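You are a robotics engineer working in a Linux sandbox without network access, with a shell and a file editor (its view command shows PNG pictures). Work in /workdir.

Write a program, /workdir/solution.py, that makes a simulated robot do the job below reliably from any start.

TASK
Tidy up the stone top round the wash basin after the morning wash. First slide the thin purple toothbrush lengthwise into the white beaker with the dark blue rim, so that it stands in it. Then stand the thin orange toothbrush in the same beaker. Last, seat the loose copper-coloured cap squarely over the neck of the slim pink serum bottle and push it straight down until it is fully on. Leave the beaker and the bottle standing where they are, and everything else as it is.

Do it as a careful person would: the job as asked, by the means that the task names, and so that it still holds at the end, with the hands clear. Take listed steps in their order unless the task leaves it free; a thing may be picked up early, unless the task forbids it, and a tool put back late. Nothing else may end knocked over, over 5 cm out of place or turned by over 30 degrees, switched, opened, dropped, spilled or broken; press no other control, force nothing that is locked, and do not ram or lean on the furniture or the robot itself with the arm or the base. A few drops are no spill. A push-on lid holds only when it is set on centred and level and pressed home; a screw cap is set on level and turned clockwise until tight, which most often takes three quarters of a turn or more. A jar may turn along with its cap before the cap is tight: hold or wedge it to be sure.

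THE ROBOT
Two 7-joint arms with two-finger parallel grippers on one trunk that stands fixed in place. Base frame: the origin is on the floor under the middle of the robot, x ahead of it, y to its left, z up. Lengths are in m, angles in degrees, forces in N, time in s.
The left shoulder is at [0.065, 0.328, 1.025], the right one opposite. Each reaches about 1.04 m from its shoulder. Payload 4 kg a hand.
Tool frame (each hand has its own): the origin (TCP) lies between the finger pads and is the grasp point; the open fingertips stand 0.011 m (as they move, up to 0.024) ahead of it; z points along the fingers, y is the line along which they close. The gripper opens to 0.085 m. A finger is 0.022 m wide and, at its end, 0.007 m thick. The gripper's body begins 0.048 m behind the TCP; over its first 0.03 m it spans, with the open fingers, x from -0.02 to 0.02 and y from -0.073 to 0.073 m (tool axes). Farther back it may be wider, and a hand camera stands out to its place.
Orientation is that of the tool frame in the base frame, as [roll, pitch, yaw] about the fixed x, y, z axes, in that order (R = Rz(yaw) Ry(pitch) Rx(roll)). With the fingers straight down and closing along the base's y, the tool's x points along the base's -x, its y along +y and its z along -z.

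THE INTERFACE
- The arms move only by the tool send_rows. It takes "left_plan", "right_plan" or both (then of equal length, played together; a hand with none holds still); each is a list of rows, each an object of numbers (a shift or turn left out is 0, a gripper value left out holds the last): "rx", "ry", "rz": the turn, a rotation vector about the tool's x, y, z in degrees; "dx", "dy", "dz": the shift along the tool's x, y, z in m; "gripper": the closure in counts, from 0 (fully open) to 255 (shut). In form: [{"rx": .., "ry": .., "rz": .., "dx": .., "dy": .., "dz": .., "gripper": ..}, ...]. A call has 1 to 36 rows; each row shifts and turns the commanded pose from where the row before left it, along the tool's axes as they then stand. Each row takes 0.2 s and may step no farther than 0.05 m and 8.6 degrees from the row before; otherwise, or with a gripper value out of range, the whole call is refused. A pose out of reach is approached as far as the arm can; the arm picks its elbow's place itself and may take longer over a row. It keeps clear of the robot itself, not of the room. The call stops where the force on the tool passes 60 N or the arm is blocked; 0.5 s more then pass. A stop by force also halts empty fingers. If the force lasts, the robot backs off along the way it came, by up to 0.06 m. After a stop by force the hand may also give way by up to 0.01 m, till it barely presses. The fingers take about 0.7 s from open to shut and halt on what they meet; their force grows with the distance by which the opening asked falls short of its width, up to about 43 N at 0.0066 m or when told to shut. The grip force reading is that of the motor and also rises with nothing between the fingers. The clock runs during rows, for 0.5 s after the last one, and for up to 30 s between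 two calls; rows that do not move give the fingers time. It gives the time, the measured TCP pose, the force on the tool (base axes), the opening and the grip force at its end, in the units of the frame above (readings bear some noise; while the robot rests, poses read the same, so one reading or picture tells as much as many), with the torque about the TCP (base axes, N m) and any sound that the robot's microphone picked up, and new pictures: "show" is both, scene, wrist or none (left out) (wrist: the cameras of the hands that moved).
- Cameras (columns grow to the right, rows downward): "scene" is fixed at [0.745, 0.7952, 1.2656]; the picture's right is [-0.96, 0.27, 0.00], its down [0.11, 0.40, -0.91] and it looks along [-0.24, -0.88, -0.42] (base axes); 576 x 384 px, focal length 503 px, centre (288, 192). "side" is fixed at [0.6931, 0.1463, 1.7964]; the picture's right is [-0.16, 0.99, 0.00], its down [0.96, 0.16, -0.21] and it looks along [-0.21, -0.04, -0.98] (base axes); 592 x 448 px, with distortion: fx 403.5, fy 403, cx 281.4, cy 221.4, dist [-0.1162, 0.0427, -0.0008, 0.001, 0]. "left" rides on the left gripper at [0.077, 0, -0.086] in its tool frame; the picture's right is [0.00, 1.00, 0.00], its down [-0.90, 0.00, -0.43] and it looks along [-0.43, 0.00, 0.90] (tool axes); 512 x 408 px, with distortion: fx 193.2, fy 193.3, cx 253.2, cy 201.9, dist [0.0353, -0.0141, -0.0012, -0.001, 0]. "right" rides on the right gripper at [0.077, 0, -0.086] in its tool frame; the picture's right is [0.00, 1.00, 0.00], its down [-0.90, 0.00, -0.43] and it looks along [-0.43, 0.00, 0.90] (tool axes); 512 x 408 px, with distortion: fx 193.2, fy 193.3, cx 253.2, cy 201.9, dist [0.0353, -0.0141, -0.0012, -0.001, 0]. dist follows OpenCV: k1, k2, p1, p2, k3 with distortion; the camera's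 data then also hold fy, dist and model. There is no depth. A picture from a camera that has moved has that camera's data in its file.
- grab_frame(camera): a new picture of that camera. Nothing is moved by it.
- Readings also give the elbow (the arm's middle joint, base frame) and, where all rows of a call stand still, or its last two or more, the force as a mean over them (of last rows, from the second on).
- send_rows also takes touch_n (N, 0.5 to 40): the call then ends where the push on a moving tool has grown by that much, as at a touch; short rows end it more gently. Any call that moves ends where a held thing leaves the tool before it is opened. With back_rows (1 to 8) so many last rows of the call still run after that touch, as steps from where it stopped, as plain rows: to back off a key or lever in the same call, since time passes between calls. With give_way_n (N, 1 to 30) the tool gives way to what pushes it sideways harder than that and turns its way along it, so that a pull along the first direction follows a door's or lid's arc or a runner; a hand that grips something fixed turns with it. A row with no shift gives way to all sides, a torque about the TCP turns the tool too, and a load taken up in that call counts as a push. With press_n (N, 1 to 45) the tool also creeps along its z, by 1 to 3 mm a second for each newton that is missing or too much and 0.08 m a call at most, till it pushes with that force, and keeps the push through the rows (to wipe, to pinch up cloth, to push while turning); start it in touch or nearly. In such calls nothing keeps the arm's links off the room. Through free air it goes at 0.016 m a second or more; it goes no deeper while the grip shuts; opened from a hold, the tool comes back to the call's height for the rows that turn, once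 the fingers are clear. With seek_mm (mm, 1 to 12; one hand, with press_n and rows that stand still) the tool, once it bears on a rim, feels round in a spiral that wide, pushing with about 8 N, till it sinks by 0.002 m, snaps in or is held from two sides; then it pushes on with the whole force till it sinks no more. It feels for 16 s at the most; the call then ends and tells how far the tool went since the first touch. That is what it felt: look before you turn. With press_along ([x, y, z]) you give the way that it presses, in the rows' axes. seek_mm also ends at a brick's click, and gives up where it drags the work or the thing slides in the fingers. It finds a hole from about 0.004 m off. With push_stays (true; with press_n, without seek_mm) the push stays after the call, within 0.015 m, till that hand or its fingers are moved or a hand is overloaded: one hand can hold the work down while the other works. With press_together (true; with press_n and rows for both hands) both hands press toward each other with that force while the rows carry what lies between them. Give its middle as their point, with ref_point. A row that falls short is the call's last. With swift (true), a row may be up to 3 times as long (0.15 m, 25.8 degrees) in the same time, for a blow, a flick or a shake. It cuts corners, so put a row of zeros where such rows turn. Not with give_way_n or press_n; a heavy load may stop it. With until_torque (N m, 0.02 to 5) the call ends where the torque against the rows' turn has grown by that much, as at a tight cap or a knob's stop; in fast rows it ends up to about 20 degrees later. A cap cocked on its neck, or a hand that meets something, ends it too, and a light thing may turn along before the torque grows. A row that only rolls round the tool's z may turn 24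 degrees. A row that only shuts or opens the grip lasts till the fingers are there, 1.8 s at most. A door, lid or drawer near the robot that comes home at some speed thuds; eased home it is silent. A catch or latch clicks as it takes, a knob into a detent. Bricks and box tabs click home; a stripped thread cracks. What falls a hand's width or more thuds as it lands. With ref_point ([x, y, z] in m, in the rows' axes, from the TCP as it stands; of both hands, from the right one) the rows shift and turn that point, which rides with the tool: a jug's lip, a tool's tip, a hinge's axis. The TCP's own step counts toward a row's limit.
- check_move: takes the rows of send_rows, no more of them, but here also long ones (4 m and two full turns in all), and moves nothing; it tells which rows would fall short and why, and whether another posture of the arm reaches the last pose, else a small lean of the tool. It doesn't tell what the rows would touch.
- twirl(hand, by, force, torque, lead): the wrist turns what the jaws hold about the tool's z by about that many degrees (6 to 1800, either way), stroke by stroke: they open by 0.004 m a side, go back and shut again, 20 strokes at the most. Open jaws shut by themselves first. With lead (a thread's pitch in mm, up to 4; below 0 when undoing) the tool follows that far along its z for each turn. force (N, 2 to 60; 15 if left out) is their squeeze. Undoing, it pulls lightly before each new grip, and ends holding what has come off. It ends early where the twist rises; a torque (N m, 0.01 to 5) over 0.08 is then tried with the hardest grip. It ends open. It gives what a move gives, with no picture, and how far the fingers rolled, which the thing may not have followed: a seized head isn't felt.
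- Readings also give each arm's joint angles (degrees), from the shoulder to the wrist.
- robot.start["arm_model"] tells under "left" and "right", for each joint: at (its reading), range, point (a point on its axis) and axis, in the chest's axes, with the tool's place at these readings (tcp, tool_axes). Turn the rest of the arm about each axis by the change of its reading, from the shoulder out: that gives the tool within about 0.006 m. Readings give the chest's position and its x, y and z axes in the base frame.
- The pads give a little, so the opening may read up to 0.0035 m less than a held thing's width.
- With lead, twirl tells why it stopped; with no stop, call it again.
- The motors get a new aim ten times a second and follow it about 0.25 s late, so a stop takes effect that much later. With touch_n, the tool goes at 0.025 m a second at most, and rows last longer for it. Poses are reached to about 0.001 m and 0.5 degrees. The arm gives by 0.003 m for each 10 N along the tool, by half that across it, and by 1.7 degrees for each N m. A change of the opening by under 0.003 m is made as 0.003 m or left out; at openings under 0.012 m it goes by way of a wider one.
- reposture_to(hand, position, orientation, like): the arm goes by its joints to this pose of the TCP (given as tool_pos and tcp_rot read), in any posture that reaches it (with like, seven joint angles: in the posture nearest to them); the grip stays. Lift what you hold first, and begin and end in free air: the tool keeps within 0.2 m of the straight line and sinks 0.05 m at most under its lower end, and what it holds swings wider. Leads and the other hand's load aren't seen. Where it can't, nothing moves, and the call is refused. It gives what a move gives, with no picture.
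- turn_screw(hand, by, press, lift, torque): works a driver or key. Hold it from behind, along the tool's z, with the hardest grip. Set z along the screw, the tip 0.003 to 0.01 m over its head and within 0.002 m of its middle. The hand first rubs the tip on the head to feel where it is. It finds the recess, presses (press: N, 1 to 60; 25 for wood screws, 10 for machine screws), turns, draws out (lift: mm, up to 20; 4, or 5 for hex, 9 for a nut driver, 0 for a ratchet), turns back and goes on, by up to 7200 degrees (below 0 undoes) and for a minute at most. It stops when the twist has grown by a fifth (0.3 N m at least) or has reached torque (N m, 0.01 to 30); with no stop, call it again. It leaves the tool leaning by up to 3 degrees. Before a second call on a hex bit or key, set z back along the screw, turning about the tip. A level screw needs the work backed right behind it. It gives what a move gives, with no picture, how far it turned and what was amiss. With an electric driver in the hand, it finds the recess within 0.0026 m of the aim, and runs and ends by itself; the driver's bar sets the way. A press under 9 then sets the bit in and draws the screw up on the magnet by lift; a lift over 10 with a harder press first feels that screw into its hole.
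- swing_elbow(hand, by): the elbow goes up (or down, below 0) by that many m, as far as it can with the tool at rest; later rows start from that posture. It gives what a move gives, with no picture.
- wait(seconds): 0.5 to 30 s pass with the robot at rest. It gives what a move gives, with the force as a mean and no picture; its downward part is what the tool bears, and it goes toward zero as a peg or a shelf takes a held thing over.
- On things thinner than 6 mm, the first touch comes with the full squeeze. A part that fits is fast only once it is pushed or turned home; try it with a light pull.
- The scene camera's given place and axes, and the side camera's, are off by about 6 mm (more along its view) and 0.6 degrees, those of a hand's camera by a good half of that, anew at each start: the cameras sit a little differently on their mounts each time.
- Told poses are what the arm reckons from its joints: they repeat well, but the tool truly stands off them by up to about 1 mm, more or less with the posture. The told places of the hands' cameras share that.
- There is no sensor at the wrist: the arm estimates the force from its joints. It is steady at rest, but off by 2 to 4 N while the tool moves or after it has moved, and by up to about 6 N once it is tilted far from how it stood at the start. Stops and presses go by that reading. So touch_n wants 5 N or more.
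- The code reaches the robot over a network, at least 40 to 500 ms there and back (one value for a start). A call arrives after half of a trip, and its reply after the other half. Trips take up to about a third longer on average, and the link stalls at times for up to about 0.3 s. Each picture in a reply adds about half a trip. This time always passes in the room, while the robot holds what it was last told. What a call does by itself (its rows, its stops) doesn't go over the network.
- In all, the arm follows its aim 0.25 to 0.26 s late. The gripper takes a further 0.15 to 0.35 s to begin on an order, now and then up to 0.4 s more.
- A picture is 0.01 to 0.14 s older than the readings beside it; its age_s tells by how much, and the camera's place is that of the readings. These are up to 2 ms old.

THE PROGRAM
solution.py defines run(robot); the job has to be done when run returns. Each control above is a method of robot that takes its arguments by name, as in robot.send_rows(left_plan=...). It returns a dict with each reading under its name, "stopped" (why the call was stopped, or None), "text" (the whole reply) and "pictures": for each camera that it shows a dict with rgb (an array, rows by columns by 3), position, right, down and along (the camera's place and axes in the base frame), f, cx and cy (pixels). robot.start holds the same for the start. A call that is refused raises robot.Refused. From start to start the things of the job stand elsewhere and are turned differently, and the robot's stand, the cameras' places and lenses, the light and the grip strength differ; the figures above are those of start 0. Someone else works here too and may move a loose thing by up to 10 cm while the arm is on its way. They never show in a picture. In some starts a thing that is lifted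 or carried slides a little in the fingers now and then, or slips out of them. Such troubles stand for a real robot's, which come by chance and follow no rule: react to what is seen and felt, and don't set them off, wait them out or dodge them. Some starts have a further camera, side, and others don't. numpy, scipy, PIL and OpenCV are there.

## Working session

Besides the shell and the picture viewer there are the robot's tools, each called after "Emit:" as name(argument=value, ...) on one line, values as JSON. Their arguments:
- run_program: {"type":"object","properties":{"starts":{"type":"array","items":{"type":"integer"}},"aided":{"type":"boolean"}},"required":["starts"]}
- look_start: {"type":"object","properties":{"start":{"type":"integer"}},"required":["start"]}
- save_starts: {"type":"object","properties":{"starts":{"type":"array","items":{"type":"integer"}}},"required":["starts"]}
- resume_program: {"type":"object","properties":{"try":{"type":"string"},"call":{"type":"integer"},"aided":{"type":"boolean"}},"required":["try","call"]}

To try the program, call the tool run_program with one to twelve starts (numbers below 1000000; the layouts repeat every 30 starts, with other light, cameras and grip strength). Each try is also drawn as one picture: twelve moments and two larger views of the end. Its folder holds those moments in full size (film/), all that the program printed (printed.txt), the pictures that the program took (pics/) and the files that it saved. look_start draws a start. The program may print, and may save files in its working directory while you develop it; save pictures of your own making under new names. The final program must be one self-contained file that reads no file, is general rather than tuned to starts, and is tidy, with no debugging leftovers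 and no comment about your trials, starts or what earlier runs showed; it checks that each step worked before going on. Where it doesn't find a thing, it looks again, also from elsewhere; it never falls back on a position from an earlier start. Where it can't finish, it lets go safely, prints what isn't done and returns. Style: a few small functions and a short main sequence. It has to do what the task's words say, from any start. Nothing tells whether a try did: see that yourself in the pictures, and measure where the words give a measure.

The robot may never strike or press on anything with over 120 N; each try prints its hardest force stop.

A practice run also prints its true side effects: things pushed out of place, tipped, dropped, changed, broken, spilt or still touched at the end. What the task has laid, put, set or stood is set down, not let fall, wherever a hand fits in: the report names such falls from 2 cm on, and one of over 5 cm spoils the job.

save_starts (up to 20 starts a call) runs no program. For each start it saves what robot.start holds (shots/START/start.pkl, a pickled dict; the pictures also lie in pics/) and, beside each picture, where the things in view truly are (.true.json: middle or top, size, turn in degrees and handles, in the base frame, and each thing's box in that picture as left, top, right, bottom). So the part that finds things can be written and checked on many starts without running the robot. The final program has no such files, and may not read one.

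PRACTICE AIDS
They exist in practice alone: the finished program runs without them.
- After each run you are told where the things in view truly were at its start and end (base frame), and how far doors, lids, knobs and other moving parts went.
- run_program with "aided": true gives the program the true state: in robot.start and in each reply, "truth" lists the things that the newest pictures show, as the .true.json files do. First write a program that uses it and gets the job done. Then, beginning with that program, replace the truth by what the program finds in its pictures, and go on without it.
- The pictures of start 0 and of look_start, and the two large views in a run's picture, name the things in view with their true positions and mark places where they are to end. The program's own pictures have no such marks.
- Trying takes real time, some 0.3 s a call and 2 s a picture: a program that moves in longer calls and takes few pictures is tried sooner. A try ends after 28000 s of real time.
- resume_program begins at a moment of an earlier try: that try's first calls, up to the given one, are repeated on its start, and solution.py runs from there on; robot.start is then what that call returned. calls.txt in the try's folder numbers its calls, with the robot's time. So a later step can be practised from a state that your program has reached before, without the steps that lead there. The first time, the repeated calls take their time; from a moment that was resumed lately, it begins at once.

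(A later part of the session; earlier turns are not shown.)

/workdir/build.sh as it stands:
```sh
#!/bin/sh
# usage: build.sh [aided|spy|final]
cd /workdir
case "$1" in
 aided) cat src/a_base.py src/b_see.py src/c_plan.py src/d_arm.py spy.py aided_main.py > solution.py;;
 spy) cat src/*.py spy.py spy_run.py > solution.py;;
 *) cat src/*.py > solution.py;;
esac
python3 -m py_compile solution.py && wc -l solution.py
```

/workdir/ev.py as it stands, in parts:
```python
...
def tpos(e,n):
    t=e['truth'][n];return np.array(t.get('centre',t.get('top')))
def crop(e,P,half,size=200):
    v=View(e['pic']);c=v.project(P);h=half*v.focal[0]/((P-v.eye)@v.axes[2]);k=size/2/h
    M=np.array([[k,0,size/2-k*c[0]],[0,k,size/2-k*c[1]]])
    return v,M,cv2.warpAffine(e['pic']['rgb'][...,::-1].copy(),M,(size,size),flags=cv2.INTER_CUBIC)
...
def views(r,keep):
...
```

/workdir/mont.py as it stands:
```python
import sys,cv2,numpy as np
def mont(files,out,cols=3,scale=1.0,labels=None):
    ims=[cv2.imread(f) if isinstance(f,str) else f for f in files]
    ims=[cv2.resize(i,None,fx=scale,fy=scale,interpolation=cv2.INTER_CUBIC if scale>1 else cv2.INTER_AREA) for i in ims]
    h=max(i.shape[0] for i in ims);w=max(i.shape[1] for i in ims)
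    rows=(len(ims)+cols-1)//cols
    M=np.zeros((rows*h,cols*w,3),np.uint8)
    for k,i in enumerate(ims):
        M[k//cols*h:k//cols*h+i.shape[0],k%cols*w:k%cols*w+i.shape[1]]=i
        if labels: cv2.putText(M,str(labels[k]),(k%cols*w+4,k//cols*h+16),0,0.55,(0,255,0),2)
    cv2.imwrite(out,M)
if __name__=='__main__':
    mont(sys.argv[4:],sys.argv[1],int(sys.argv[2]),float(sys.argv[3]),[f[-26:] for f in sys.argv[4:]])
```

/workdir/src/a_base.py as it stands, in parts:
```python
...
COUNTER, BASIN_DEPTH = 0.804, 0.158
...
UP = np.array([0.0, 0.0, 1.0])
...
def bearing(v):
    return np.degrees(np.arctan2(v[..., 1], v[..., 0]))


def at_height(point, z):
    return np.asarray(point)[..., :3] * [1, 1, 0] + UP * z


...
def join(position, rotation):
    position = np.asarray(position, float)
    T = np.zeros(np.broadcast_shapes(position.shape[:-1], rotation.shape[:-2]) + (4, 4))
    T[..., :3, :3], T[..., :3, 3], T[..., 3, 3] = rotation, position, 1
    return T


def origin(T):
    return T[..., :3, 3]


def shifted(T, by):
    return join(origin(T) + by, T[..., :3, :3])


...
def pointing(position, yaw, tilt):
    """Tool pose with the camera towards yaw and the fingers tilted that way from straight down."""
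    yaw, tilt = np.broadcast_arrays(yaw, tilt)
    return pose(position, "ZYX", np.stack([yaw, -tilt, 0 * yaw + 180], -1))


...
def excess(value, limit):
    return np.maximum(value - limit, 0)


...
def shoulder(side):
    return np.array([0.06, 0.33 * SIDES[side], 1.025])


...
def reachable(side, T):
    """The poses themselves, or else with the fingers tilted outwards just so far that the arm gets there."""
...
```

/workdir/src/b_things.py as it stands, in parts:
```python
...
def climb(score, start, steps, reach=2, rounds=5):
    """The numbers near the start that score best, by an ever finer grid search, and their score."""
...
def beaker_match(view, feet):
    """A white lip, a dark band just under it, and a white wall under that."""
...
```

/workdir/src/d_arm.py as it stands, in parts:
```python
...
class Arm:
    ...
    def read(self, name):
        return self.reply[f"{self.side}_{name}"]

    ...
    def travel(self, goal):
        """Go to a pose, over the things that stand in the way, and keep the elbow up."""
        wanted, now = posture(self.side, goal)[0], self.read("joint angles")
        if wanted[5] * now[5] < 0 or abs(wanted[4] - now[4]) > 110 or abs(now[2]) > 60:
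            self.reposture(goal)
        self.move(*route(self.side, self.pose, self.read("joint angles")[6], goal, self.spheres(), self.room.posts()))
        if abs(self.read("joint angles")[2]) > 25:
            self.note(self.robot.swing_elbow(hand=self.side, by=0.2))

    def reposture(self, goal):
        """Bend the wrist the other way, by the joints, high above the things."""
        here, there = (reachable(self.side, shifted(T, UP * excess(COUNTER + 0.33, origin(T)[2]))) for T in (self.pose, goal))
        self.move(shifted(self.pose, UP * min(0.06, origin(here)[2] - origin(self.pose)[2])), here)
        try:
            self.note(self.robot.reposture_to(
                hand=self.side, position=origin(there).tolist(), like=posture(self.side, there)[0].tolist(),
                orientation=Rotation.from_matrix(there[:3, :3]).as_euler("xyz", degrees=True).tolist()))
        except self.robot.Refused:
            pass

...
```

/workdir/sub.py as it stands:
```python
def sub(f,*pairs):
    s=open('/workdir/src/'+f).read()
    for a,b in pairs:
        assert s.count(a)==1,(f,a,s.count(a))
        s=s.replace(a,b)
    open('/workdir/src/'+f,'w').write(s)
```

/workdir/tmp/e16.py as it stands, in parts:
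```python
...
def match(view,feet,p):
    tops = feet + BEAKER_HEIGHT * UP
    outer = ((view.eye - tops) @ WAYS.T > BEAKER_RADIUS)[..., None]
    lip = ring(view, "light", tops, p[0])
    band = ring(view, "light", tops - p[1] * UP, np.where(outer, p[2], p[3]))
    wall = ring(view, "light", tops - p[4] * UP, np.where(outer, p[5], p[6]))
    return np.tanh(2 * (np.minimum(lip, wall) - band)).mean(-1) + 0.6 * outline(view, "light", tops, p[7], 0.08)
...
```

```bash
cd /workdir; grep -h -B1 " repos " runs/009*/trace.txt runs/01[013]*/trace.txt | grep -v "^--" | paste - - | awk '{print}' | sed -E 's/F\[[^]]*\]//g; s/ +#[0-9]+ [0-9.]+ (send_|repos)//g' | grep "op0.00\|op0.01" | cut -c1-200; echo; grep -h " repos " runs/009*/trace.txt runs/01[013]*/trace.txt | wc -l;  grep -h " swing " runs/009*/trace.txt runs/01[013]*/trace.txt | wc -l;  grep -h -B1 " swing " runs/009*/trace.txt runs/01[013]*/trace.txt | grep -v "^--" | paste - - | sed -E 's/F\[[^]]*\]//g; s/ +#[0-9]+ [0-9.]+ (send_|swing)//g' | cut -c1-200 | head -50
```

```text
 l [0.7197, 0.2875, 1.1338]  op0.0099 q[2, 42, -6, 30, 4, 92, -1]  	 l [0.8247, 0.3026, 1.1342]  op0.0099 q[2, 29, 0, 95, -5, -20, 1]  
 l [0.7152, 0.2912, 1.1339]  op0.0099 q[-2, 41, -19, 32, 14, 92, -4]  	 l [0.8196, 0.3225, 1.1336]  op0.0099 q[1, 28, 1, 96, 1, -20, -5]  
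 r [0.7816, 0.0668, 1.1332]  op0.0095 q[27, 49, -5, 27, 5, 63, -1]  	 r [0.887, 0.0678, 1.1345]  op0.0095 q[37, 56, 2, 49, 96, 35, -118]  
 r [0.6252, 0.1879, 1.1346]  op0.01 q[42, 46, 1, 28, -1, 74, 0]  	 r [0.7108, 0.3047, 1.1338]  op0.01 q[36, 50, -1, 55, -86, 21, 97]  
 r [0.6276, 0.1903, 1.1346]  op0.01 q[40, 47, -7, 25, 6, 75, -1]  	 r [0.6726, 0.3072, 1.1344]  op0.01 q[47, 44, 0, 70, -10, -14, 20]  
 l [0.7253, 0.1331, 1.1345]  op0.01 q[23, 37, 17, 43, -12, 75, 5]  	 l [0.8518, 0.083, 1.1342]  op0.01 q[19, 37, 1, 81, -15, -14, 16]  
 r [0.7265, 0.056, 1.1335]  op0.01 q[30, 47, 0, 25, 1, 75, 0]  	 r [0.7798, 0.0338, 1.1343]  op0.01 q[22, 36, -1, 90, 17, -30, -26]  
 l [0.7188, 0.2521, 1.134]  op0.01 q[3, 42, -10, 29, 8, 92, -2]  	 l [0.8292, 0.2655, 1.1337]  op0.01 q[7, 30, 0, 93, -18, -20, 12]  
 l [0.7497, 0.1892, 1.1331]  op0.0101 q[9, 41, -17, 36, 22, 80, -25]  	 l [0.8965, 0.1969, 1.1342]  op0.0101 q[21, 44, 0, 66, 93, 35, -101]  
 r [0.7503, 0.1298, 1.1341]  op0.0101 q[31, 50, -10, 27, 10, 62, -2]  	 r [0.8456, 0.2489, 1.1337]  op0.0101 q[31, 62, 0, 45, 37, -21, -31]  
 l [0.4201, 0.6831, 1.1343]  op0.01 q[-39, 15, 7, 74, -2, 75, 2]  	 l [0.5125, 0.7242, 1.1338]  op0.01 q[-64, 26, 0, 122, 53, -69, -24]  
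 r [0.7721, 0.058, 1.1335]  op0.0101 q[30, 48, 7, 28, -6, 65, 2]  	 r [0.8336, 0.0415, 1.1335]  op0.0101 q[20, 42, -2, 78, 24, -25, -32]  
 l [0.7721, 0.2205, 1.134]  op0.0101 q[11, 42, 11, 32, -9, 80, 3]  	 l [0.9009, 0.2181, 1.1339]  op0.0101 q[12, 39, 3, 76, -41, -13, 32]  
 r [0.7043, 0.1057, 1.1342]  op0.0099 q[28, 48, -22, 28, 20, 72, -5]  	 r [0.831, 0.1596, 1.1338]  op0.0099 q[40, 51, 1, 52, 84, 23, -95]  
 r [0.6984, 0.1048, 1.1337]  op0.0099 q[33, 46, -2, 28, 1, 73, 0]  	 r [0.8336, 0.1336, 1.1334]  op0.0099 q[30, 46, 0, 63, 0, -7, -7]  
 r [0.8123, 0.0999, 1.1345]  op0.0099 q[21, 51, -5, 30, -17, 51, 28]  	 r [0.8972, 0.1268, 1.1342]  op0.0099 q[19, 59, -1, 41, -95, 27, 88]  
 l [0.7298, 0.3617, 1.1338]  op0.0099 q[-6, 38, -10, 39, 7, 82, -3]  	 l [0.8391, 0.3495, 1.1341]  op0.0099 q[-2, 31, 0, 92, 4, -18, 0]  
 r [0.7308, 0.165, 1.1342]  op0.0099 q[41, 49, 21, 29, -20, 60, 6]  	 r [0.8144, 0.166, 1.1333]  op0.0099 q[32, 47, -1, 65, 0, -12, -13]  
 l [0.7484, 0.1999, 1.1339]  op0.0099 q[6, 44, -16, 28, 12, 87, -4]  	 l [0.8675, 0.1841, 1.1343]  op0.0099 q[6, 36, -1, 82, 27, -15, -27]  
 l [0.7742, 0.3088, 1.1347]  op0.0099 q[1, 41, 0, 35, 0, 78, 0]  	 l [0.9015, 0.3229, 1.1335]  op0.0099 q[0, 38, -1, 78, 0, -12, -2]  
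 l [0.7669, 0.3091, 1.1341]  op0.0099 q[-5, 41, -20, 37, 15, 77, -5]  	 l [0.8866, 0.3539, 1.1345]  op0.0099 q[-3, 37, -1, 82, 12, -16, -18]  
 r [0.7028, -0.4106, 1.134]  op0.01 q[3, 39, 30, 37, -21, 91, 8]  	 r [0.8081, -0.4275, 1.1342]  op0.01 q[-1, 28, 1, 95, -33, -21, 27]  
 r [0.7393, -0.1225, 1.1339]  op0.01 q[24, 44, 1, 29, 14, 84, -38]  	 r [0.8543, 0.0179, 1.1338]  op0.01 q[19, 42, -1, 72, 33, -13, -22]  
 l [0.6881, 0.2516, 1.1338]  op0.0099 q[5, 35, -4, 42, 2, 87, 0]  	 l [0.7951, 0.2563, 1.1343]  op0.0099 q[10, 26, 2, 100, -19, -23, 11]  
 l [0.6883, 0.252, 1.134]  op0.0099 q[7, 35, 0, 42, 0, 87, 0]  	 l [0.7884, 0.2775, 1.1333]  op0.0099 q[2, 25, -1, 102, 5, -23, -9]  
 l [0.7503, 0.2701, 1.133]  op0.0099 q[4, 43, -2, 30, 2, 87, 0]  	 l [0.8734, 0.285, 1.1346]  op0.0099 q[5, 35, 1, 84, -13, -15, 7]  
 l [0.7509, 0.2753, 1.1337]  op0.0099 q[0, 43, -16, 29, 13, 87, -3]  	 l [0.8772, 0.3, 1.1335]  op0.0099 q[-13, 42, -1, 71, -96, 41, 104]  
 l [0.7251, 0.3642, 1.1344]  op0.0099 q[-5, 37, -5, 41, 3, 81, -1]  	 l [0.8457, 0.3508, 1.1338]  op0.0099 q[-1, 31, 1, 90, 6, -18, -2]  
 r [0.7735, 0.1301, 1.1339]  op0.0099 q[31, 51, -7, 26, 7, 58, -2]  	 r [0.8348, 0.1368, 1.1343]  op0.0099 q[30, 48, 0, 68, 2, -22, -12]  
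 r [0.6999, -0.4123, 1.1333]  op0.0103 q[-6, 38, 3, 37, -2, 89, 1]  	 r [0.8009, -0.4415, 1.1338]  op0.0103 q[-2, 28, -1, 96, -44, -26, 34]  
 l [0.7693, 0.2185, 1.1349]  op0.0101 q[11, 41, 10, 34, -8, 79, 3]  	 l [0.8994, 0.2178, 1.1342]  op0.0101 q[12, 39, 2, 76, -42, -14, 33]  

92
81
 r [0.3005, -0.3303, 1.1319]  op0.0851 q[38, -13, 28, 100, 6, 90, -10]  	 r [0.3006, -0.3301, 1.1318]  op0.0851 q[38, -13, 28, 100, 6, 90, -10]  
 l [0.5665, 0.1592, 0.8982]  op0.0099 q[2, 41, -28, 79, 20, 63, 66]  	 l [0.5665, 0.1593, 0.8984]  op0.0099 q[19, 37, 1, 80, -1, 61, 82]  
 l [0.8422, 0.2136, 1.0881]  op0.0099 q[-25, 50, -33, 71, -71, 34, 108]  	 l [0.8422, 0.2134, 1.0877]  op0.0099 q[-20, 48, -20, 72, -81, 41, 110]  
 l [0.8465, 0.2593, 1.0863]  op0.0099 q[-41, 62, -70, 82, -22, -1, 73]  	 l [0.8465, 0.2592, 1.086]  op0.0099 q[-32, 49, -44, 82, 78, -18, -45]  
 r [0.5648, -0.1024, 0.8981]  op0.0099 q[52, 49, 55, 77, -40, 74, -94]  	 r [0.5645, -0.1025, 0.8987]  op0.0099 q[35, 41, 21, 76, -15, 65, -112]  
 l [0.9186, 0.1022, 1.086]  op0.01 q[-17, 69, -66, 50, 4, 21, 57]  	 l [0.9183, 0.1015, 1.0871]  op0.01 q[-6, 57, -20, 51, -68, 33, 95]  
 l [0.786, 0.157, 1.0376]  op0.0376 q[31, 45, 44, 55, -39, 59, 19]  	 l [0.7856, 0.157, 1.0379]  op0.0376 q[25, 42, 27, 55, -24, 55, 12]  
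 l [0.3, 0.3303, 1.129]  op0.0376 q[37, -13, 28, 101, 6, 90, -9]  	 l [0.3002, 0.3302, 1.1289]  op0.0376 q[37, -13, 28, 101, 6, 90, -9]  
 l [0.6914, 0.2873, 0.9173]  op0.0648 q[20, 41, 30, 75, -24, 53, 12]  	 l [0.6914, 0.2873, 0.9177]  op0.0648 q[15, 40, 20, 75, -16, 51, 6]  
 r [0.5143, -0.0985, 0.8987]  op0.0377 q[-1, 45, -51, 85, 37, 67, 35]  	 r [0.5142, -0.0982, 0.8984]  op0.0377 q[19, 35, -11, 86, 7, 59, 58]  
 r [0.5826, -0.3197, 0.9]  op0.0381 q[19, 38, 31, 84, -21, 63, -81]  	 r [0.5832, -0.3204, 0.9003]  op0.0381 q[15, 37, 25, 83, -17, 62, -85]  
 l [0.7104, 0.1212, 1.0022]  op0.0437 q[-2, 42, -41, 67, 34, 54, -18]  	 l [0.7105, 0.1207, 1.0023]  op0.0437 q[12, 36, -8, 68, 5, 50, 0]  
 l [0.3389, 0.4778, 0.8983]  op0.038 q[96, -28, 108, 124, 34, 52, 73]  	 l [0.3389, 0.4778, 0.8986]  op0.038 q[108, -18, 130, 123, 19, 45, 91]  
 l [0.4526, 0.7364, 1.0604]  op0.0099 q[112, -26, 149, 75, 15, 66, -8]  	 l [0.4527, 0.7363, 1.0605]  op0.0099 q[122, -24, 166, 74, 5, 66, -1]  
 l [0.5267, 0.8214, 1.0877]  op0.0099 q[75, -45, 112, 112, 3, -23, 36]  	 l [0.5265, 0.8219, 1.0873]  op0.0099 q[107, -27, 166, 111, 46, -39, -28]  
 l [0.4971, 0.8416, 1.0868]  op0.0099 q[-109, 62, -84, 109, -26, -24, 77]  	 l [0.497, 0.8417, 1.0865]  op0.0099 q[-75, 29, -15, 110, 49, -40, -32]  
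 r [0.4789, -0.2231, 1.134]  op0.0852 q[-13, -4, -37, 103, 20, 51, -41]  	 r [0.4789, -0.223, 1.1339]  op0.0852 q[-13, -4, -37, 103, 20, 51, -41]  
 r [0.5232, 0.0738, 1.1333]  op0.0852 q[34, 34, -44, 61, 58, 86, -81]  	 r [0.523, 0.0736, 1.1335]  op0.0852 q[44, 30, -23, 61, 45, 79, -76]  
 l [0.5335, 0.0818, 0.8987]  op0.0376 q[8, 42, -34, 79, 25, 65, 118]  	 l [0.5339, 0.0821, 0.8986]  op0.0376 q[17, 39, -18, 79, 13, 63, 127]  
 l [0.3, 0.3302, 1.1287]  op0.0853 q[-55, -13, -39, 99, -8, 91, 16]  	 l [0.3001, 0.3302, 1.1285]  op0.0853 q[-27, -10, -20, 99, -3, 90, 7]  
 l [0.718, 0.2531, 1.0605]  op0.01 q[-6, 43, -36, 47, 27, 79, -12]  	 l [0.718, 0.252, 1.061]  op0.01 q[2, 40, -11, 48, 8, 77, -4]  
 r [0.8329, 0.224, 1.0875]  op0.01 q[57, 65, 48, 41, 6, 15, -55]  	 r [0.833, 0.2239, 1.0875]  op0.01 q[51, 61, 24, 40, 51, 20, -81]  
 l [0.5227, 0.1914, 1.1338]  op0.0 q[61, 13, 30, 87, 27, 69, -74]  	 l [0.5227, 0.1915, 1.1339]  op0.0 q[61, 12, 30, 87, 27, 69, -74]  
 l [0.3474, 0.436, 1.1331]  op0.0 q[59, -32, 27, 118, 47, 80, -74]  	 l [0.3474, 0.4357, 1.1336]  op0.0 q[10, -24, 6, 118, 27, 60, -48]  
 l [0.5188, 0.8182, 1.0875]  op0.0095 q[-105, 66, -91, 110, -38, -33, 95]  	 l [0.5189, 0.8181, 1.0873]  op0.0095 q[-77, 28, -23, 111, 41, -34, -21]  
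 l [0.5055, 0.8314, 1.087]  op0.01 q[-107, 57, -80, 109, -25, -23, 74]  	 l [0.5055, 0.8315, 1.0867]  op0.01 q[-78, 28, -21, 110, 47, -35, -26]  
 r [0.5122, 0.0962, 1.1331]  op0.0851 q[44, 32, -26, 60, 47, 81, -76]  	 r [0.512, 0.0961, 1.1333]  op0.0851 q[48, 31, -17, 60, 42, 78, -73]  
 l [0.75, 0.1903, 1.0459]  op0.0101 q[3, 41, -27, 54, 31, 65, -34]  	 l [0.7501, 0.1897, 1.0469]  op0.0101 q[7, 40, -18, 54, 23, 64, -30]  
 l [0.3358, 0.4728, 0.8993]  op0.0376 q[5, 14, 39, 124, -12, 45, -81]  	 l [0.3358, 0.4727, 0.8994]  op0.0376 q[5, 14, 39, 124, -12, 45, -81]  
 l [0.4198, 0.6798, 1.0605]  op0.01 q[-23, 16, 28, 87, -10, 62, 9]  	 l [0.4199, 0.6796, 1.0602]  op0.01 q[-23, 16, 28, 87, -10, 62, 9]  
 l [0.7364, 0.0465, 0.9012]  op0.038 q[11, 59, -27, 42, 18, 67, 21]  	 l [0.7365, 0.0466, 0.9019]  op0.038 q[12, 58, -23, 42, 13, 67, 22]  
 l [0.7691, 0.1358, 1.0379]  op0.0101 q[1, 43, -31, 57, 28, 54, -15]  	 l [0.769, 0.1357, 1.0379]  op0.0101 q[14, 39, -2, 58, 2, 51, -1]  
 l [0.9137, 0.1286, 1.0868]  op0.0101 q[40, 52, 43, 71, 3, -7, -41]  	 l [0.9142, 0.1283, 1.0871]  op0.0101 q[30, 48, 22, 70, -49, -12, 24]  
 l [0.5605, -0.0911, 0.8964]  op0.0376 q[26, 61, -46, 43, 39, 85, 47]  	 l [0.5605, -0.0907, 0.8966]  op0.0376 q[37, 55, -8, 44, 6, 79, 60]  
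 l [0.2995, 0.3297, 1.1297]  op0.0851 q[-39, -11, -29, 99, -5, 90, 10]  	 l [0.2996, 0.3298, 1.1296]  op0.0851 q[-39, -11, -29, 99, -5, 90, 10]  
 l [0.6872, 0.2544, 0.9163]  op0.0653 q[-7, 46, -30, 67, 27, 62, -24]  	 l [0.6871, 0.2544, 0.9166]  op0.0653 q[3, 43, -7, 68, 8, 59, -12]  
 l [0.362, 0.4377, 0.8988]  op0.0377 q[14, 16, 41, 122, -14, 45, 46]  	 l [0.362, 0.4378, 0.899]  op0.0377 q[-9, 13, 12, 122, -4, 44, 34]  
 l [0.556, 0.7004, 1.0852]  op0.0099 q[9, 40, 27, 91, 72, 62, 63]  	 l [0.5555, 0.7011, 1.0861]  op0.0099 q[4, 39, 20, 91, 75, 65, 62]  
 l [0.4693, 0.6272, 1.0614]  op0.0379 q[-8, 18, 39, 87, -14, 64, 13]  	 l [0.4696, 0.628, 1.0605]  op0.0377 q[-26, 16, 13, 86, -4, 62, 4]  
 l [0.6439, 0.0558, 0.8982]  op0.038 q[13, 57, -34, 47, 28, 81, 3]  	 l [0.6441, 0.0557, 0.8982]  op0.038 q[18, 54, -18, 48, 14, 78, 9]  
 l [0.9417, 0.1741, 1.0861]  op0.0099 q[35, 54, 44, 68, 11, -9, -38]  	 l [0.9419, 0.175, 1.0863]  op0.0099 q[26, 50, 24, 67, -36, -11, 22]  
 r [0.5913, -0.1991, 0.8972]  op0.0099 q[32, 42, 34, 78, -24, 67, -55]  	 r [0.5914, -0.1992, 0.8975]  op0.0099 q[21, 39, 14, 77, -10, 63, -65]  
 r [0.5189, 0.097, 1.1344]  op0.035 q[32, 22, -25, 75, 29, 54, -37]  	 r [0.519, 0.0969, 1.1345]  op0.035 q[32, 22, -25, 75, 29, 54, -37]  
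 r [0.2994, -0.3304, 1.1293]  op0.0852 q[33, -12, 25, 101, 5, 90, -8]  	 r [0.2994, -0.3303, 1.1292]  op0.0852 q[33, -12, 25, 101, 5, 90, -8]  
 l [0.476, 0.7829, 1.083]  op0.01 q[-92, 43, -25, 107, -100, 64, 150]  	 l [0.4758, 0.7827, 1.0829]  op0.01 q[-76, 39, 0, 108, -106, 79, 146]  
 l [0.3985, 0.7044, 1.0604]  op0.0096 q[-26, 16, 29, 87, -10, 62, 10]  	 l [0.3985, 0.7044, 1.0603]  op0.0096 q[-26, 16, 29, 87, -10, 62, 10]  
 l [0.3995, 0.6992, 1.0614]  op0.0376 q[-5, 22, 61, 88, -25, 66, 22]  	 l [0.3994, 0.6991, 1.0613]  op0.0376 q[-24, 16, 31, 87, -11, 63, 10]  
 l [0.3587, 0.6461, 0.9171]  op0.0656 q[-23, 20, 29, 111, -14, 41, 10]  	 l [0.3588, 0.6462, 0.9172]  op0.0656 q[-23, 20, 29, 111, -14, 41, 11]  
 l [0.5592, 0.0018, 0.9002]  op0.0376 q[14, 40, -31, 84, 27, 47, -16]  	 l [0.5592, 0.0019, 0.9006]  op0.0376 q[26, 37, -11, 84, 8, 44, -1]  
 l [0.7548, 0.2459, 1.0545]  op0.0099 q[-3, 44, -27, 46, 22, 72, -9]  	 l [0.7548, 0.2454, 1.0548]  op0.0099 q[0, 42, -17, 46, 14, 71, -6]  
```

```bash
cd /workdir; python3 - <<'E'
from sub import sub
sub('d_arm.py',('self.reposture(goal)','self.reposture(origin(goal), backwards=wanted[5] < 0)'),
('''    def reposture(self, goal):
        """Bend the wrist the other way, by the joints, high above the things."""
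        here, there = (reachable(self.side, shifted(T, UP * excess(COUNTER + 0.33, origin(T)[2]))) for T in (self.pose, goal))
''','''    def reposture(self, place, backwards):
        """High above a place, bend the wrist down or backwards in the plane of the arm, going by the joints."""
        plain = pointing(place, bearing(place - shoulder(self.side)), 85 * backwards)
        here, there = (reachable(self.side, shifted(T, UP * excess(COUNTER + 0.33, origin(T)[2]))) for T in (self.pose, plain))
'''))
E
./build.sh spy
cat > rep.sh <<'E'
#!/bin/sh
# short report of spy runs
for d in "$@"; do python3 - "$d" <<'P'
import sys,re
L=open(sys.argv[1]+'/trace.txt').read().split('\n')
J=[[int(x) for x in re.search(r'q\[(.*?)\]',l)[1].split(',')] for l in L if l.startswith('  #')]
q={}
for l in L:
    m=re.match(r'LOCATE (\w+) (\d+) (\w+) q ([\d.-]+)',l)
    if m: q.setdefault(m[1][:3],[]).append(float(m[4]))
print(sys.argv[1][5:],' '.join(l.split()[1][0]+l.split()[2][0]+('R' if 'relay' in l else l.split()[3].replace('None','')) for l in L if l.startswith('PICKED')),'| J3',max(abs(j[2]) for j in J),'| cost',max(float(l.split()[1]) for l in L if l.startswith('COST')),'| minq',' '.join(f'{k}{min(v):.2f}' for k,v in q.items()),'| turn',' '.join(l.split()[1] for l in L if l.startswith('TURN')),'| mv',' '.join(l.split()[-1] for l in L if l.startswith('MOVED')))
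for i,l in enumerate(L):
    if l.startswith(('SETBACK','REFUSED')) or 'thud' in l or ('stopped' in l and 'TOUCH' not in l and 'left the tool' not in l): print('    ',l[:200])
    if l.startswith('CHANGE') and not re.search(r'pick_up|slide_in|inspect_beaker|stand_brush|push_home|slip_on|sight|line_up|seat_cap',l): print('    ',l[:160])
    if l.startswith('SIGHT'):
        n=0
        for m in L[i+1:]:
            if 'snap' in m or 'SETBACK' in m: break
            n+=m.startswith('  #')
        if n>6: print('    ',l,'calls',n)
P
done
E
chmod +x rep.sh; ./rep.sh runs/013*
```

```text
1116 solution.py
013_start16 pl orR ol cl25 | J3 72 | cost 3.4 | minq bea0.49 bot0.82 cap0.62 pur1.34 ora1.38 | turn -1.5 -1.75 | mv 1 3
     REFUSED reposture_to it found no way there; nothing moved {'hand': 'left', 'position': [0.8520328419263536, 0.37502057984156406, 1.1340000000000001], 'like': [-13.66096454939731, 35.37990711393915, 0.
013_start22 pl or cl20 | J3 30 | cost 1.7 | minq bea0.75 bot0.67 cap0.70 pur1.15 ora1.52 | turn 0.0 -1.5 | mv 0 3
013_start24 pr or cr-10 | J3 76 | cost 1.3 | minq bea0.64 bot0.98 cap0.58 pur1.17 ora1.49 | turn -0.5 -0.25 | mv 1 4
     REFUSED reposture_to it found no way there; nothing moved {'hand': 'right', 'position': [0.7937171166360434, -0.4568509828166727, 1.1340000000000001], 'like': [2.7181953687313753, 30.42267566570429, 0
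013_start7 pl or cl45 | J3 69 | cost 1.7 | minq bea0.68 bot0.68 cap0.61 pur1.52 ora1.43 | turn -1.75 -0.75 | mv 5 0
     REFUSED reposture_to it found no way there; nothing moved {'hand': 'right', 'position': [0.8963298573907739, 0.15820327813487436, 1.1340000000000001], 'like': [29.938037433385116, 57.640878376004345, 
```

Emit:
run_program(starts=[24,2,9,3,27,28,29], aided=true)

```text
start 24: the program ran to its end; ended at 198 s after 85 calls; force stops 0; side effects: none; picture: runs/015_start24/film.png
truly, at the start (base frame, m): toothbrush middle [0.273, -0.518, 0.812], turned 54.0 degrees; white beaker top [0.766, -0.418, 0.808], turned -161.0 degrees; toothbrush middle [0.18, -0.725, 0.812], turned -128.0 degrees; serum bottle middle [0.569, -0.439, 0.871], turned -23.0 degrees; serum cap middle [0.643, -0.404, 0.831], turned -135.0 degrees; basin tap lever middle [0.641, -0.828, 0.9], turned to -0.0 degrees (shut 0.0, open 25.0); toothbrush beaker middle [0.766, -0.418, 0.857], turned -161.0 degrees
truly, at the end (base frame, m): toothbrush middle [0.783, -0.421, 0.887], turned -31.0 degrees; white beaker top [0.765, -0.417, 0.808], turned -160.0 degrees; toothbrush middle [0.777, -0.43, 0.887], turned -31.0 degrees; serum bottle middle [0.569, -0.439, 0.871], turned -23.0 degrees; serum cap middle [0.569, -0.439, 0.937], turned 170.0 degrees
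truly, parts that move: basin tap lever turns from 0 (shut) to 25 (open) degrees: -0 at the start, -0 to -0 on the way, -0 at the end; switch box cover turns from 0 (shut) to 120 (open) degrees: -0 at the start, -0 to -0 on the way, -0 at the end; vanity left door turns from 0 (shut) to 100 (open) degrees: 0 at the start, 0 to 0 on the way, 0 at the end; shampoo pump slides from 0 (shut) to 14 (open) mm: -0 at the start, -0 to -0 on the way, -0 at the end
Done.

start 2: the program ran to its end; ended at 447 s after 200 calls; force stops 0; side effects: none; picture: runs/015_start2/film.png
truly, at the start (base frame, m): toothbrush middle [0.452, 0.435, 0.812], turned -47.0 degrees; white beaker top [0.493, 0.784, 0.808], turned 165.0 degrees; toothbrush middle [0.561, 0.274, 0.812], turned 133.0 degrees; serum bottle middle [0.417, 0.607, 0.871], turned -23.0 degrees; serum cap middle [0.368, 0.678, 0.831], turned -45.0 degrees; toothbrush beaker middle [0.493, 0.784, 0.857], turned 165.0 degrees
truly, at the end (base frame, m): toothbrush middle [0.502, 0.801, 0.887], turned 45.0 degrees; white beaker top [0.493, 0.784, 0.808], turned 165.0 degrees; toothbrush middle [0.521, 0.788, 0.888], turned 49.0 degrees; serum bottle middle [0.418, 0.608, 0.871], turned -23.0 degrees; serum cap middle [0.418, 0.608, 0.937], turned 8.0 degrees
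truly, parts that move: switch box cover turns from 0 (shut) to 120 (open) degrees: -0 at the start, -0 to -0 on the way, -0 at the end; basin tap lever turns from 0 (shut) to 25 (open) degrees: -0 at the start, -0 to -0 on the way, -0 at the end; vanity left door turns from 0 (shut) to 100 (open) degrees: 0 at the start, 0 to 0 on the way, 0 at the end
Setback: the purple brush does not stand in the beaker
Setback: the purple brush does not stand in the beaker
Setback: the beaker is not where it was
Setback: the beaker is not where it was
Done.

start 9: the program ran to its end; ended at 205 s after 87 calls; force stops 0; side effects: none; picture: runs/015_start9/film.png
truly, at the start (base frame, m): toothbrush middle [0.401, 0.433, 0.812], turned 171.0 degrees; white beaker top [0.523, 0.665, 0.808], turned 50.0 degrees; toothbrush middle [0.69, 0.166, 0.812], turned 93.0 degrees; serum bottle middle [0.448, 0.56, 0.871], turned 66.0 degrees; toothbrush beaker middle [0.523, 0.665, 0.857], turned 50.0 degrees; serum cap middle [0.42, 0.626, 0.831], turned -45.0 degrees; soap bar middle [0.677, 0.854, 0.824], turned -45.0 degrees; soap dish middle [0.677, 0.854, 0.825], turned -45.0 degrees
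truly, at the end (base frame, m): toothbrush middle [0.527, 0.682, 0.887], turned 63.0 degrees; white beaker top [0.523, 0.665, 0.808], turned 50.0 degrees; toothbrush middle [0.539, 0.678, 0.887], turned 62.0 degrees; serum bottle middle [0.448, 0.561, 0.871], turned 66.0 degrees; serum cap middle [0.448, 0.561, 0.937], turned 5.0 degrees
truly, parts that move: vanity left door turns from 0 (shut) to 100 (open) degrees: 0 at the start, 0 to 0 on the way, 0 at the end; basin tap lever turns from 0 (shut) to 25 (open) degrees: -0 at the start, -0 to -0 on the way, -0 at the end; vanity right door turns from 0 (shut) to 84 (open) degrees: 0 at the start, 0 to 0 on the way, 0 at the end
Done.

start 3: the program ran to its end; ended at 211 s after 97 calls; force stops 0; side effects: none; picture: runs/015_start3/film.png
truly, at the start (base frame, m): toothbrush middle [0.568, -0.03, 0.812], turned -63.0 degrees; white beaker top [0.672, 0.182, 0.808], turned -135.0 degrees; toothbrush middle [0.526, -0.289, 0.812], turned -113.0 degrees; serum bottle middle [0.834, 0.144, 0.871], turned -85.0 degrees; toothbrush beaker middle [0.672, 0.182, 0.857], turned -135.0 degrees; serum cap middle [0.69, 0.284, 0.831], turned -90.0 degrees
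truly, at the end (base frame, m): toothbrush middle [0.649, 0.179, 0.883], turned -176.0 degrees; white beaker top [0.672, 0.182, 0.808], turned -134.0 degrees; toothbrush middle [0.695, 0.172, 0.888], turned -51.0 degrees; serum bottle middle [0.834, 0.144, 0.871], turned -85.0 degrees
truly, parts that move: switch box cover turns from 0 (shut) to 120 (open) degrees: -0 at the start, -0 to -0 on the way, -0 at the end; basin tap lever turns from 0 (shut) to 25 (open) degrees: -0 at the start, -0 to -0 on the way, -0 at the end; vanity left door turns from 0 (shut) to 100 (open) degrees: 0 at the start, 0 to 0 on the way, 0 at the end; vanity right door turns from 0 (shut) to 84 (open) degrees: 0 at the start, 0 to 0 on the way, 0 at the end
Done.

start 27: the program ran to its end; ended at 270 s after 101 calls; force stops 0; side effects: none; picture: runs/015_start27/film.png
truly, at the start (base frame, m): toothbrush middle [0.569, -0.032, 0.812], turned 69.0 degrees; white beaker top [0.793, 0.156, 0.808], turned -154.0 degrees; toothbrush middle [0.558, -0.466, 0.812], turned -101.0 degrees; serum bottle middle [0.67, 0.096, 0.871], turned -90.0 degrees; serum cap middle [0.69, 0.196, 0.831], turned -90.0 degrees
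truly, at the end (base frame, m): toothbrush middle [0.81, 0.152, 0.887], turned 5.0 degrees; white beaker top [0.792, 0.156, 0.808], turned -154.0 degrees; toothbrush middle [0.809, 0.165, 0.887], turned 7.0 degrees; serum bottle middle [0.669, 0.096, 0.871], turned -90.0 degrees
truly, parts that move: switch box cover turns from 0 (shut) to 120 (open) degrees: -0 at the start, -0 to -0 on the way, -0 at the end; basin tap lever turns from 0 (shut) to 25 (open) degrees: -0 at the start, -0 to -0 on the way, -0 at the end; vanity left door turns from 0 (shut) to 100 (open) degrees: 0 at the start, 0 to 0 on the way, 0 at the end
Done.

start 28: the program ran to its end; ended at 205 s after 84 calls; force stops 0; side effects: none; picture: runs/015_start28/film.png
truly, at the start (base frame, m): toothbrush middle [0.58, -0.011, 0.812], turned 81.0 degrees; white beaker top [0.804, 0.198, 0.808], turned 139.0 degrees; toothbrush middle [0.551, -0.315, 0.812], turned 62.0 degrees; serum bottle middle [0.706, 0.319, 0.871], turned -60.0 degrees; serum cap middle [0.69, 0.205, 0.831], turned -90.0 degrees; toothbrush beaker middle [0.804, 0.198, 0.857], turned 139.0 degrees
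truly, at the end (base frame, m): toothbrush middle [0.823, 0.197, 0.887], turned 10.0 degrees; white beaker top [0.805, 0.198, 0.808], turned 139.0 degrees; toothbrush middle [0.819, 0.214, 0.888], turned 18.0 degrees; serum bottle middle [0.706, 0.319, 0.871], turned -60.0 degrees
truly, parts that move: switch box cover turns from 0 (shut) to 120 (open) degrees: -0 at the start, -0 to -0 on the way, -0 at the end; basin tap lever turns from 0 (shut) to 25 (open) degrees: -0 at the start, -0 to -0 on the way, -0 at the end; vanity left door turns from 0 (shut) to 100 (open) degrees: 0 at the start, 0 to 0 on the way, 0 at the end
Done.

start 29: the program ran to its end; ended at 260 s after 101 calls; force stops 0; side effects: none; picture: runs/015_start29/film.png
truly, at the start (base frame, m): toothbrush middle [0.53, -0.057, 0.812], turned -97.0 degrees; white beaker top [0.897, 0.238, 0.808], turned -176.0 degrees; toothbrush middle [0.501, -0.331, 0.812], turned -90.0 degrees; serum bottle middle [0.71, 0.101, 0.871], turned 78.0 degrees; serum cap middle [0.69, 0.213, 0.831], turned -90.0 degrees
truly, at the end (base frame, m): toothbrush middle [0.913, 0.226, 0.887], turned -30.0 degrees; white beaker top [0.899, 0.239, 0.808], turned -176.0 degrees; toothbrush middle [0.875, 0.229, 0.886], turned -124.0 degrees; serum bottle middle [0.71, 0.101, 0.871], turned 78.0 degrees
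truly, parts that move: switch box cover turns from 0 (shut) to 120 (open) degrees: -0 at the start, -0 to -0 on the way, -0 at the end; vanity left door turns from 0 (shut) to 100 (open) degrees: 0 at the start, 0 to 0 on the way, 0 at the end; basin tap lever turns from 0 (shut) to 25 (open) degrees: -0 at the start, -0 to -0 on the way, -0 at the end; shampoo pump slides from 0 (shut) to 14 (open) mm: -0 at the start, -0 to -0 on the way, -0 at the end
Done.
```

```bash
cd /workdir; cp -r src tmp/src_v3; ./rep.sh runs/015*; grep -E "LOCATE beaker|STANDING|SETB" runs/015_start2/trace.txt | cut -c1-120 | head -50; python3 - <<'E'
exec(open('/workdir/ev.py').read())
V=views('015_start2',lambda e:e['tag'].startswith('inspect_b'))
ims=[];lab=[]
for e,v in V[:20]:
    f=at_height(tpos(e,'beaker'),COUNTER);_,M,im=crop(e,f+BEAKER_HEIGHT*UP,0.085,250)
    p,q=climb(lambda x:beaker_match(v,x),f,[0.002,0.002,0],reach=3)
    ims.append(im);lab.append(f"{e['t']:.0f} {q:.2f}")
mont(ims,'/workdir/tmp/a.png',5,1,lab)
E
```

```text
015_start2 pl ol ol ol cl10 | J3 42 | cost 1.2 | minq bea0.20 bot0.89 cap0.66 pur1.49 ora1.21 | turn -7.25 1.5 2.0 | mv 2 1
     SETBACK inspect_beaker the purple brush does not stand in the beaker
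     SETBACK inspect_beaker the purple brush does not stand in the beaker
     SETBACK inspect_beaker the beaker is not where it was
     SETBACK inspect_beaker the beaker is not where it was
015_start24 pr or cr-10 | J3 33 | cost 1.2 | minq bea0.61 bot0.98 cap0.57 pur1.16 ora1.49 | turn -0.5 -0.75 | mv 2 1
015_start27 pl orR ol cl10 | J3 63 | cost 3.2 | minq bea0.61 bot0.95 cap0.60 pur1.42 ora1.41 | turn -2.75 -1.25 | mv 1 1
015_start28 pl or cl10 | J3 64 | cost 1.8 | minq bea0.50 bot0.78 cap0.65 pur1.55 ora1.54 | turn -2.5 -3.25 | mv 1 0
015_start29 pl or cl15 | J3 55 | cost 2.2 | minq bea0.63 bot0.86 cap0.64 pur0.11 ora1.35 | turn -1.25 -0.5 | mv 2 3
015_start3 pr or cl30 | J3 57 | cost 7.1 | minq bea0.58 bot0.61 cap0.62 pur1.42 ora0.88 | turn 1.0 0.25 | mv 0 2
015_start9 pl ol cl5 | J3 43 | cost 2.3 | minq bea0.60 bot0.93 cap0.62 pur1.12 ora0.99 | turn 1.0 -0.5 | mv 1 1
LOCATE beaker 3 True q 0.84 [0.493 0.789 0.804] [0.1 4.7]
LOCATE beaker 1 True q 0.62 [0.493 0.786 0.804] [0.3 2.4]
LOCATE beaker 1 True q 0.52 [0.494 0.787 0.804] [0.8 2.6]
STANDING purple (array([-0.027, -0.019,  0.009]), array([0.41, 0.4 , 0.82])) 44.0 [0.808, 0.965]
LOCATE beaker 1 True q 0.47 [0.494 0.786 0.804] [1.  2.4]
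STANDING purple False 44.0 [0.808, 0.965]
LOCATE beaker 1 False q 0.25  
LOCATE beaker 1 False q 0.38  
SETBACK inspect_beaker the purple brush does not stand in the beaker
LOCATE beaker 5 True q 0.79 [0.493 0.788 0.804] [0.4 4.1]
LOCATE beaker 1 True q 0.53 [0.494 0.787 0.804] [0.8 2.6]
STANDING purple (array([-0.027, -0.019,  0.009]), array([0.41, 0.4 , 0.82])) 44.0 [0.808, 0.965]
STANDING orange False 133.0 [0.804, 0.82]
LOCATE beaker 1 True q 0.45 [0.494 0.787 0.804] [1.  2.6]
STANDING purple False 44.0 [0.808, 0.965]
LOCATE beaker 1 False q 0.26  
LOCATE beaker 1 False q 0.38  
SETBACK inspect_beaker the purple brush does not stand in the beaker
LOCATE beaker 5 True q 0.77 [0.494 0.787 0.804] [1.  3.3]
LOCATE beaker 1 True q 0.54 [0.494 0.786 0.804] [0.6 2.4]
STANDING purple (array([-0.027, -0.019,  0.009]), array([0.41, 0.4 , 0.82])) 44.0 [0.808, 0.965]
STANDING orange False 132.0 [0.804, 0.82]
LOCATE beaker 1 True q 0.41 [0.494 0.786 0.804] [0.8 2.4]
STANDING purple False 44.0 [0.808, 0.965]
LOCATE beaker 1 False q 0.21  
LOCATE beaker 1 True q 0.39 [0.495 0.786 0.804] [1.8 2. ]
STANDING purple (array([-0.029, -0.016,  0.009]), array([0.42, 0.38, 0.82])) 44.0 [0.808, 0.965]
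LOCATE beaker 1 True q 0.38 [0.493 0.787 0.804] [0.4 2.8]
STANDING purple (array([-0.026, -0.02 ,  0.009]), array([0.41, 0.41, 0.82])) 45.0 [0.808, 0.966]
STANDING orange (array([-0.009, -0.032,  0.009]), array([0.36, 0.39, 0.85])) 49.0 [0.808, 0.968]
LOCATE beaker 1 False q 0.37  
LOCATE beaker 1 False q 0.2  
LOCATE beaker 1 False q 0.34  
SETBACK inspect_beaker the beaker is not where it was
LOCATE beaker 5 True q 0.73 [0.494 0.789 0.804] [0.6 5.3]
LOCATE beaker 1 False q 0.34  
LOCATE beaker 1 False q 0.23  
LOCATE beaker 1 False q 0.38  
SETBACK inspect_beaker the beaker is not where it was
LOCATE beaker 5 True q 0.72 [0.494 0.789 0.804] [0.8 5.3]
LOCATE beaker 1 False q 0.37  
LOCATE beaker 1 False q 0.21  
LOCATE beaker 1 True q 0.38 [0.495 0.786 0.804] [1.8 2. ]
STANDING purple (array([-0.027, -0.019,  0.009]), array([0.4 , 0.41, 0.82])) 45.0 [0.808, 0.966]
STANDING orange (array([-0.012, -0.031,  0.009]), array([0.39, 0.39, 0.84])) 49.0 [0.808, 0.968]
LOCATE beaker 1 True q 0.4 [0.494 0.786 0.804] [0.6 2.4]
STANDING purple (array([-0.026, -0.02 ,  0.009]), array([0.41, 0.41, 0.82])) 45.0 [0.808, 0.966]
STANDING orange (array([-0.008, -0.032,  0.009]), array([0.36, 0.39, 0.85])) 49.0 [0.808, 0.968]
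```

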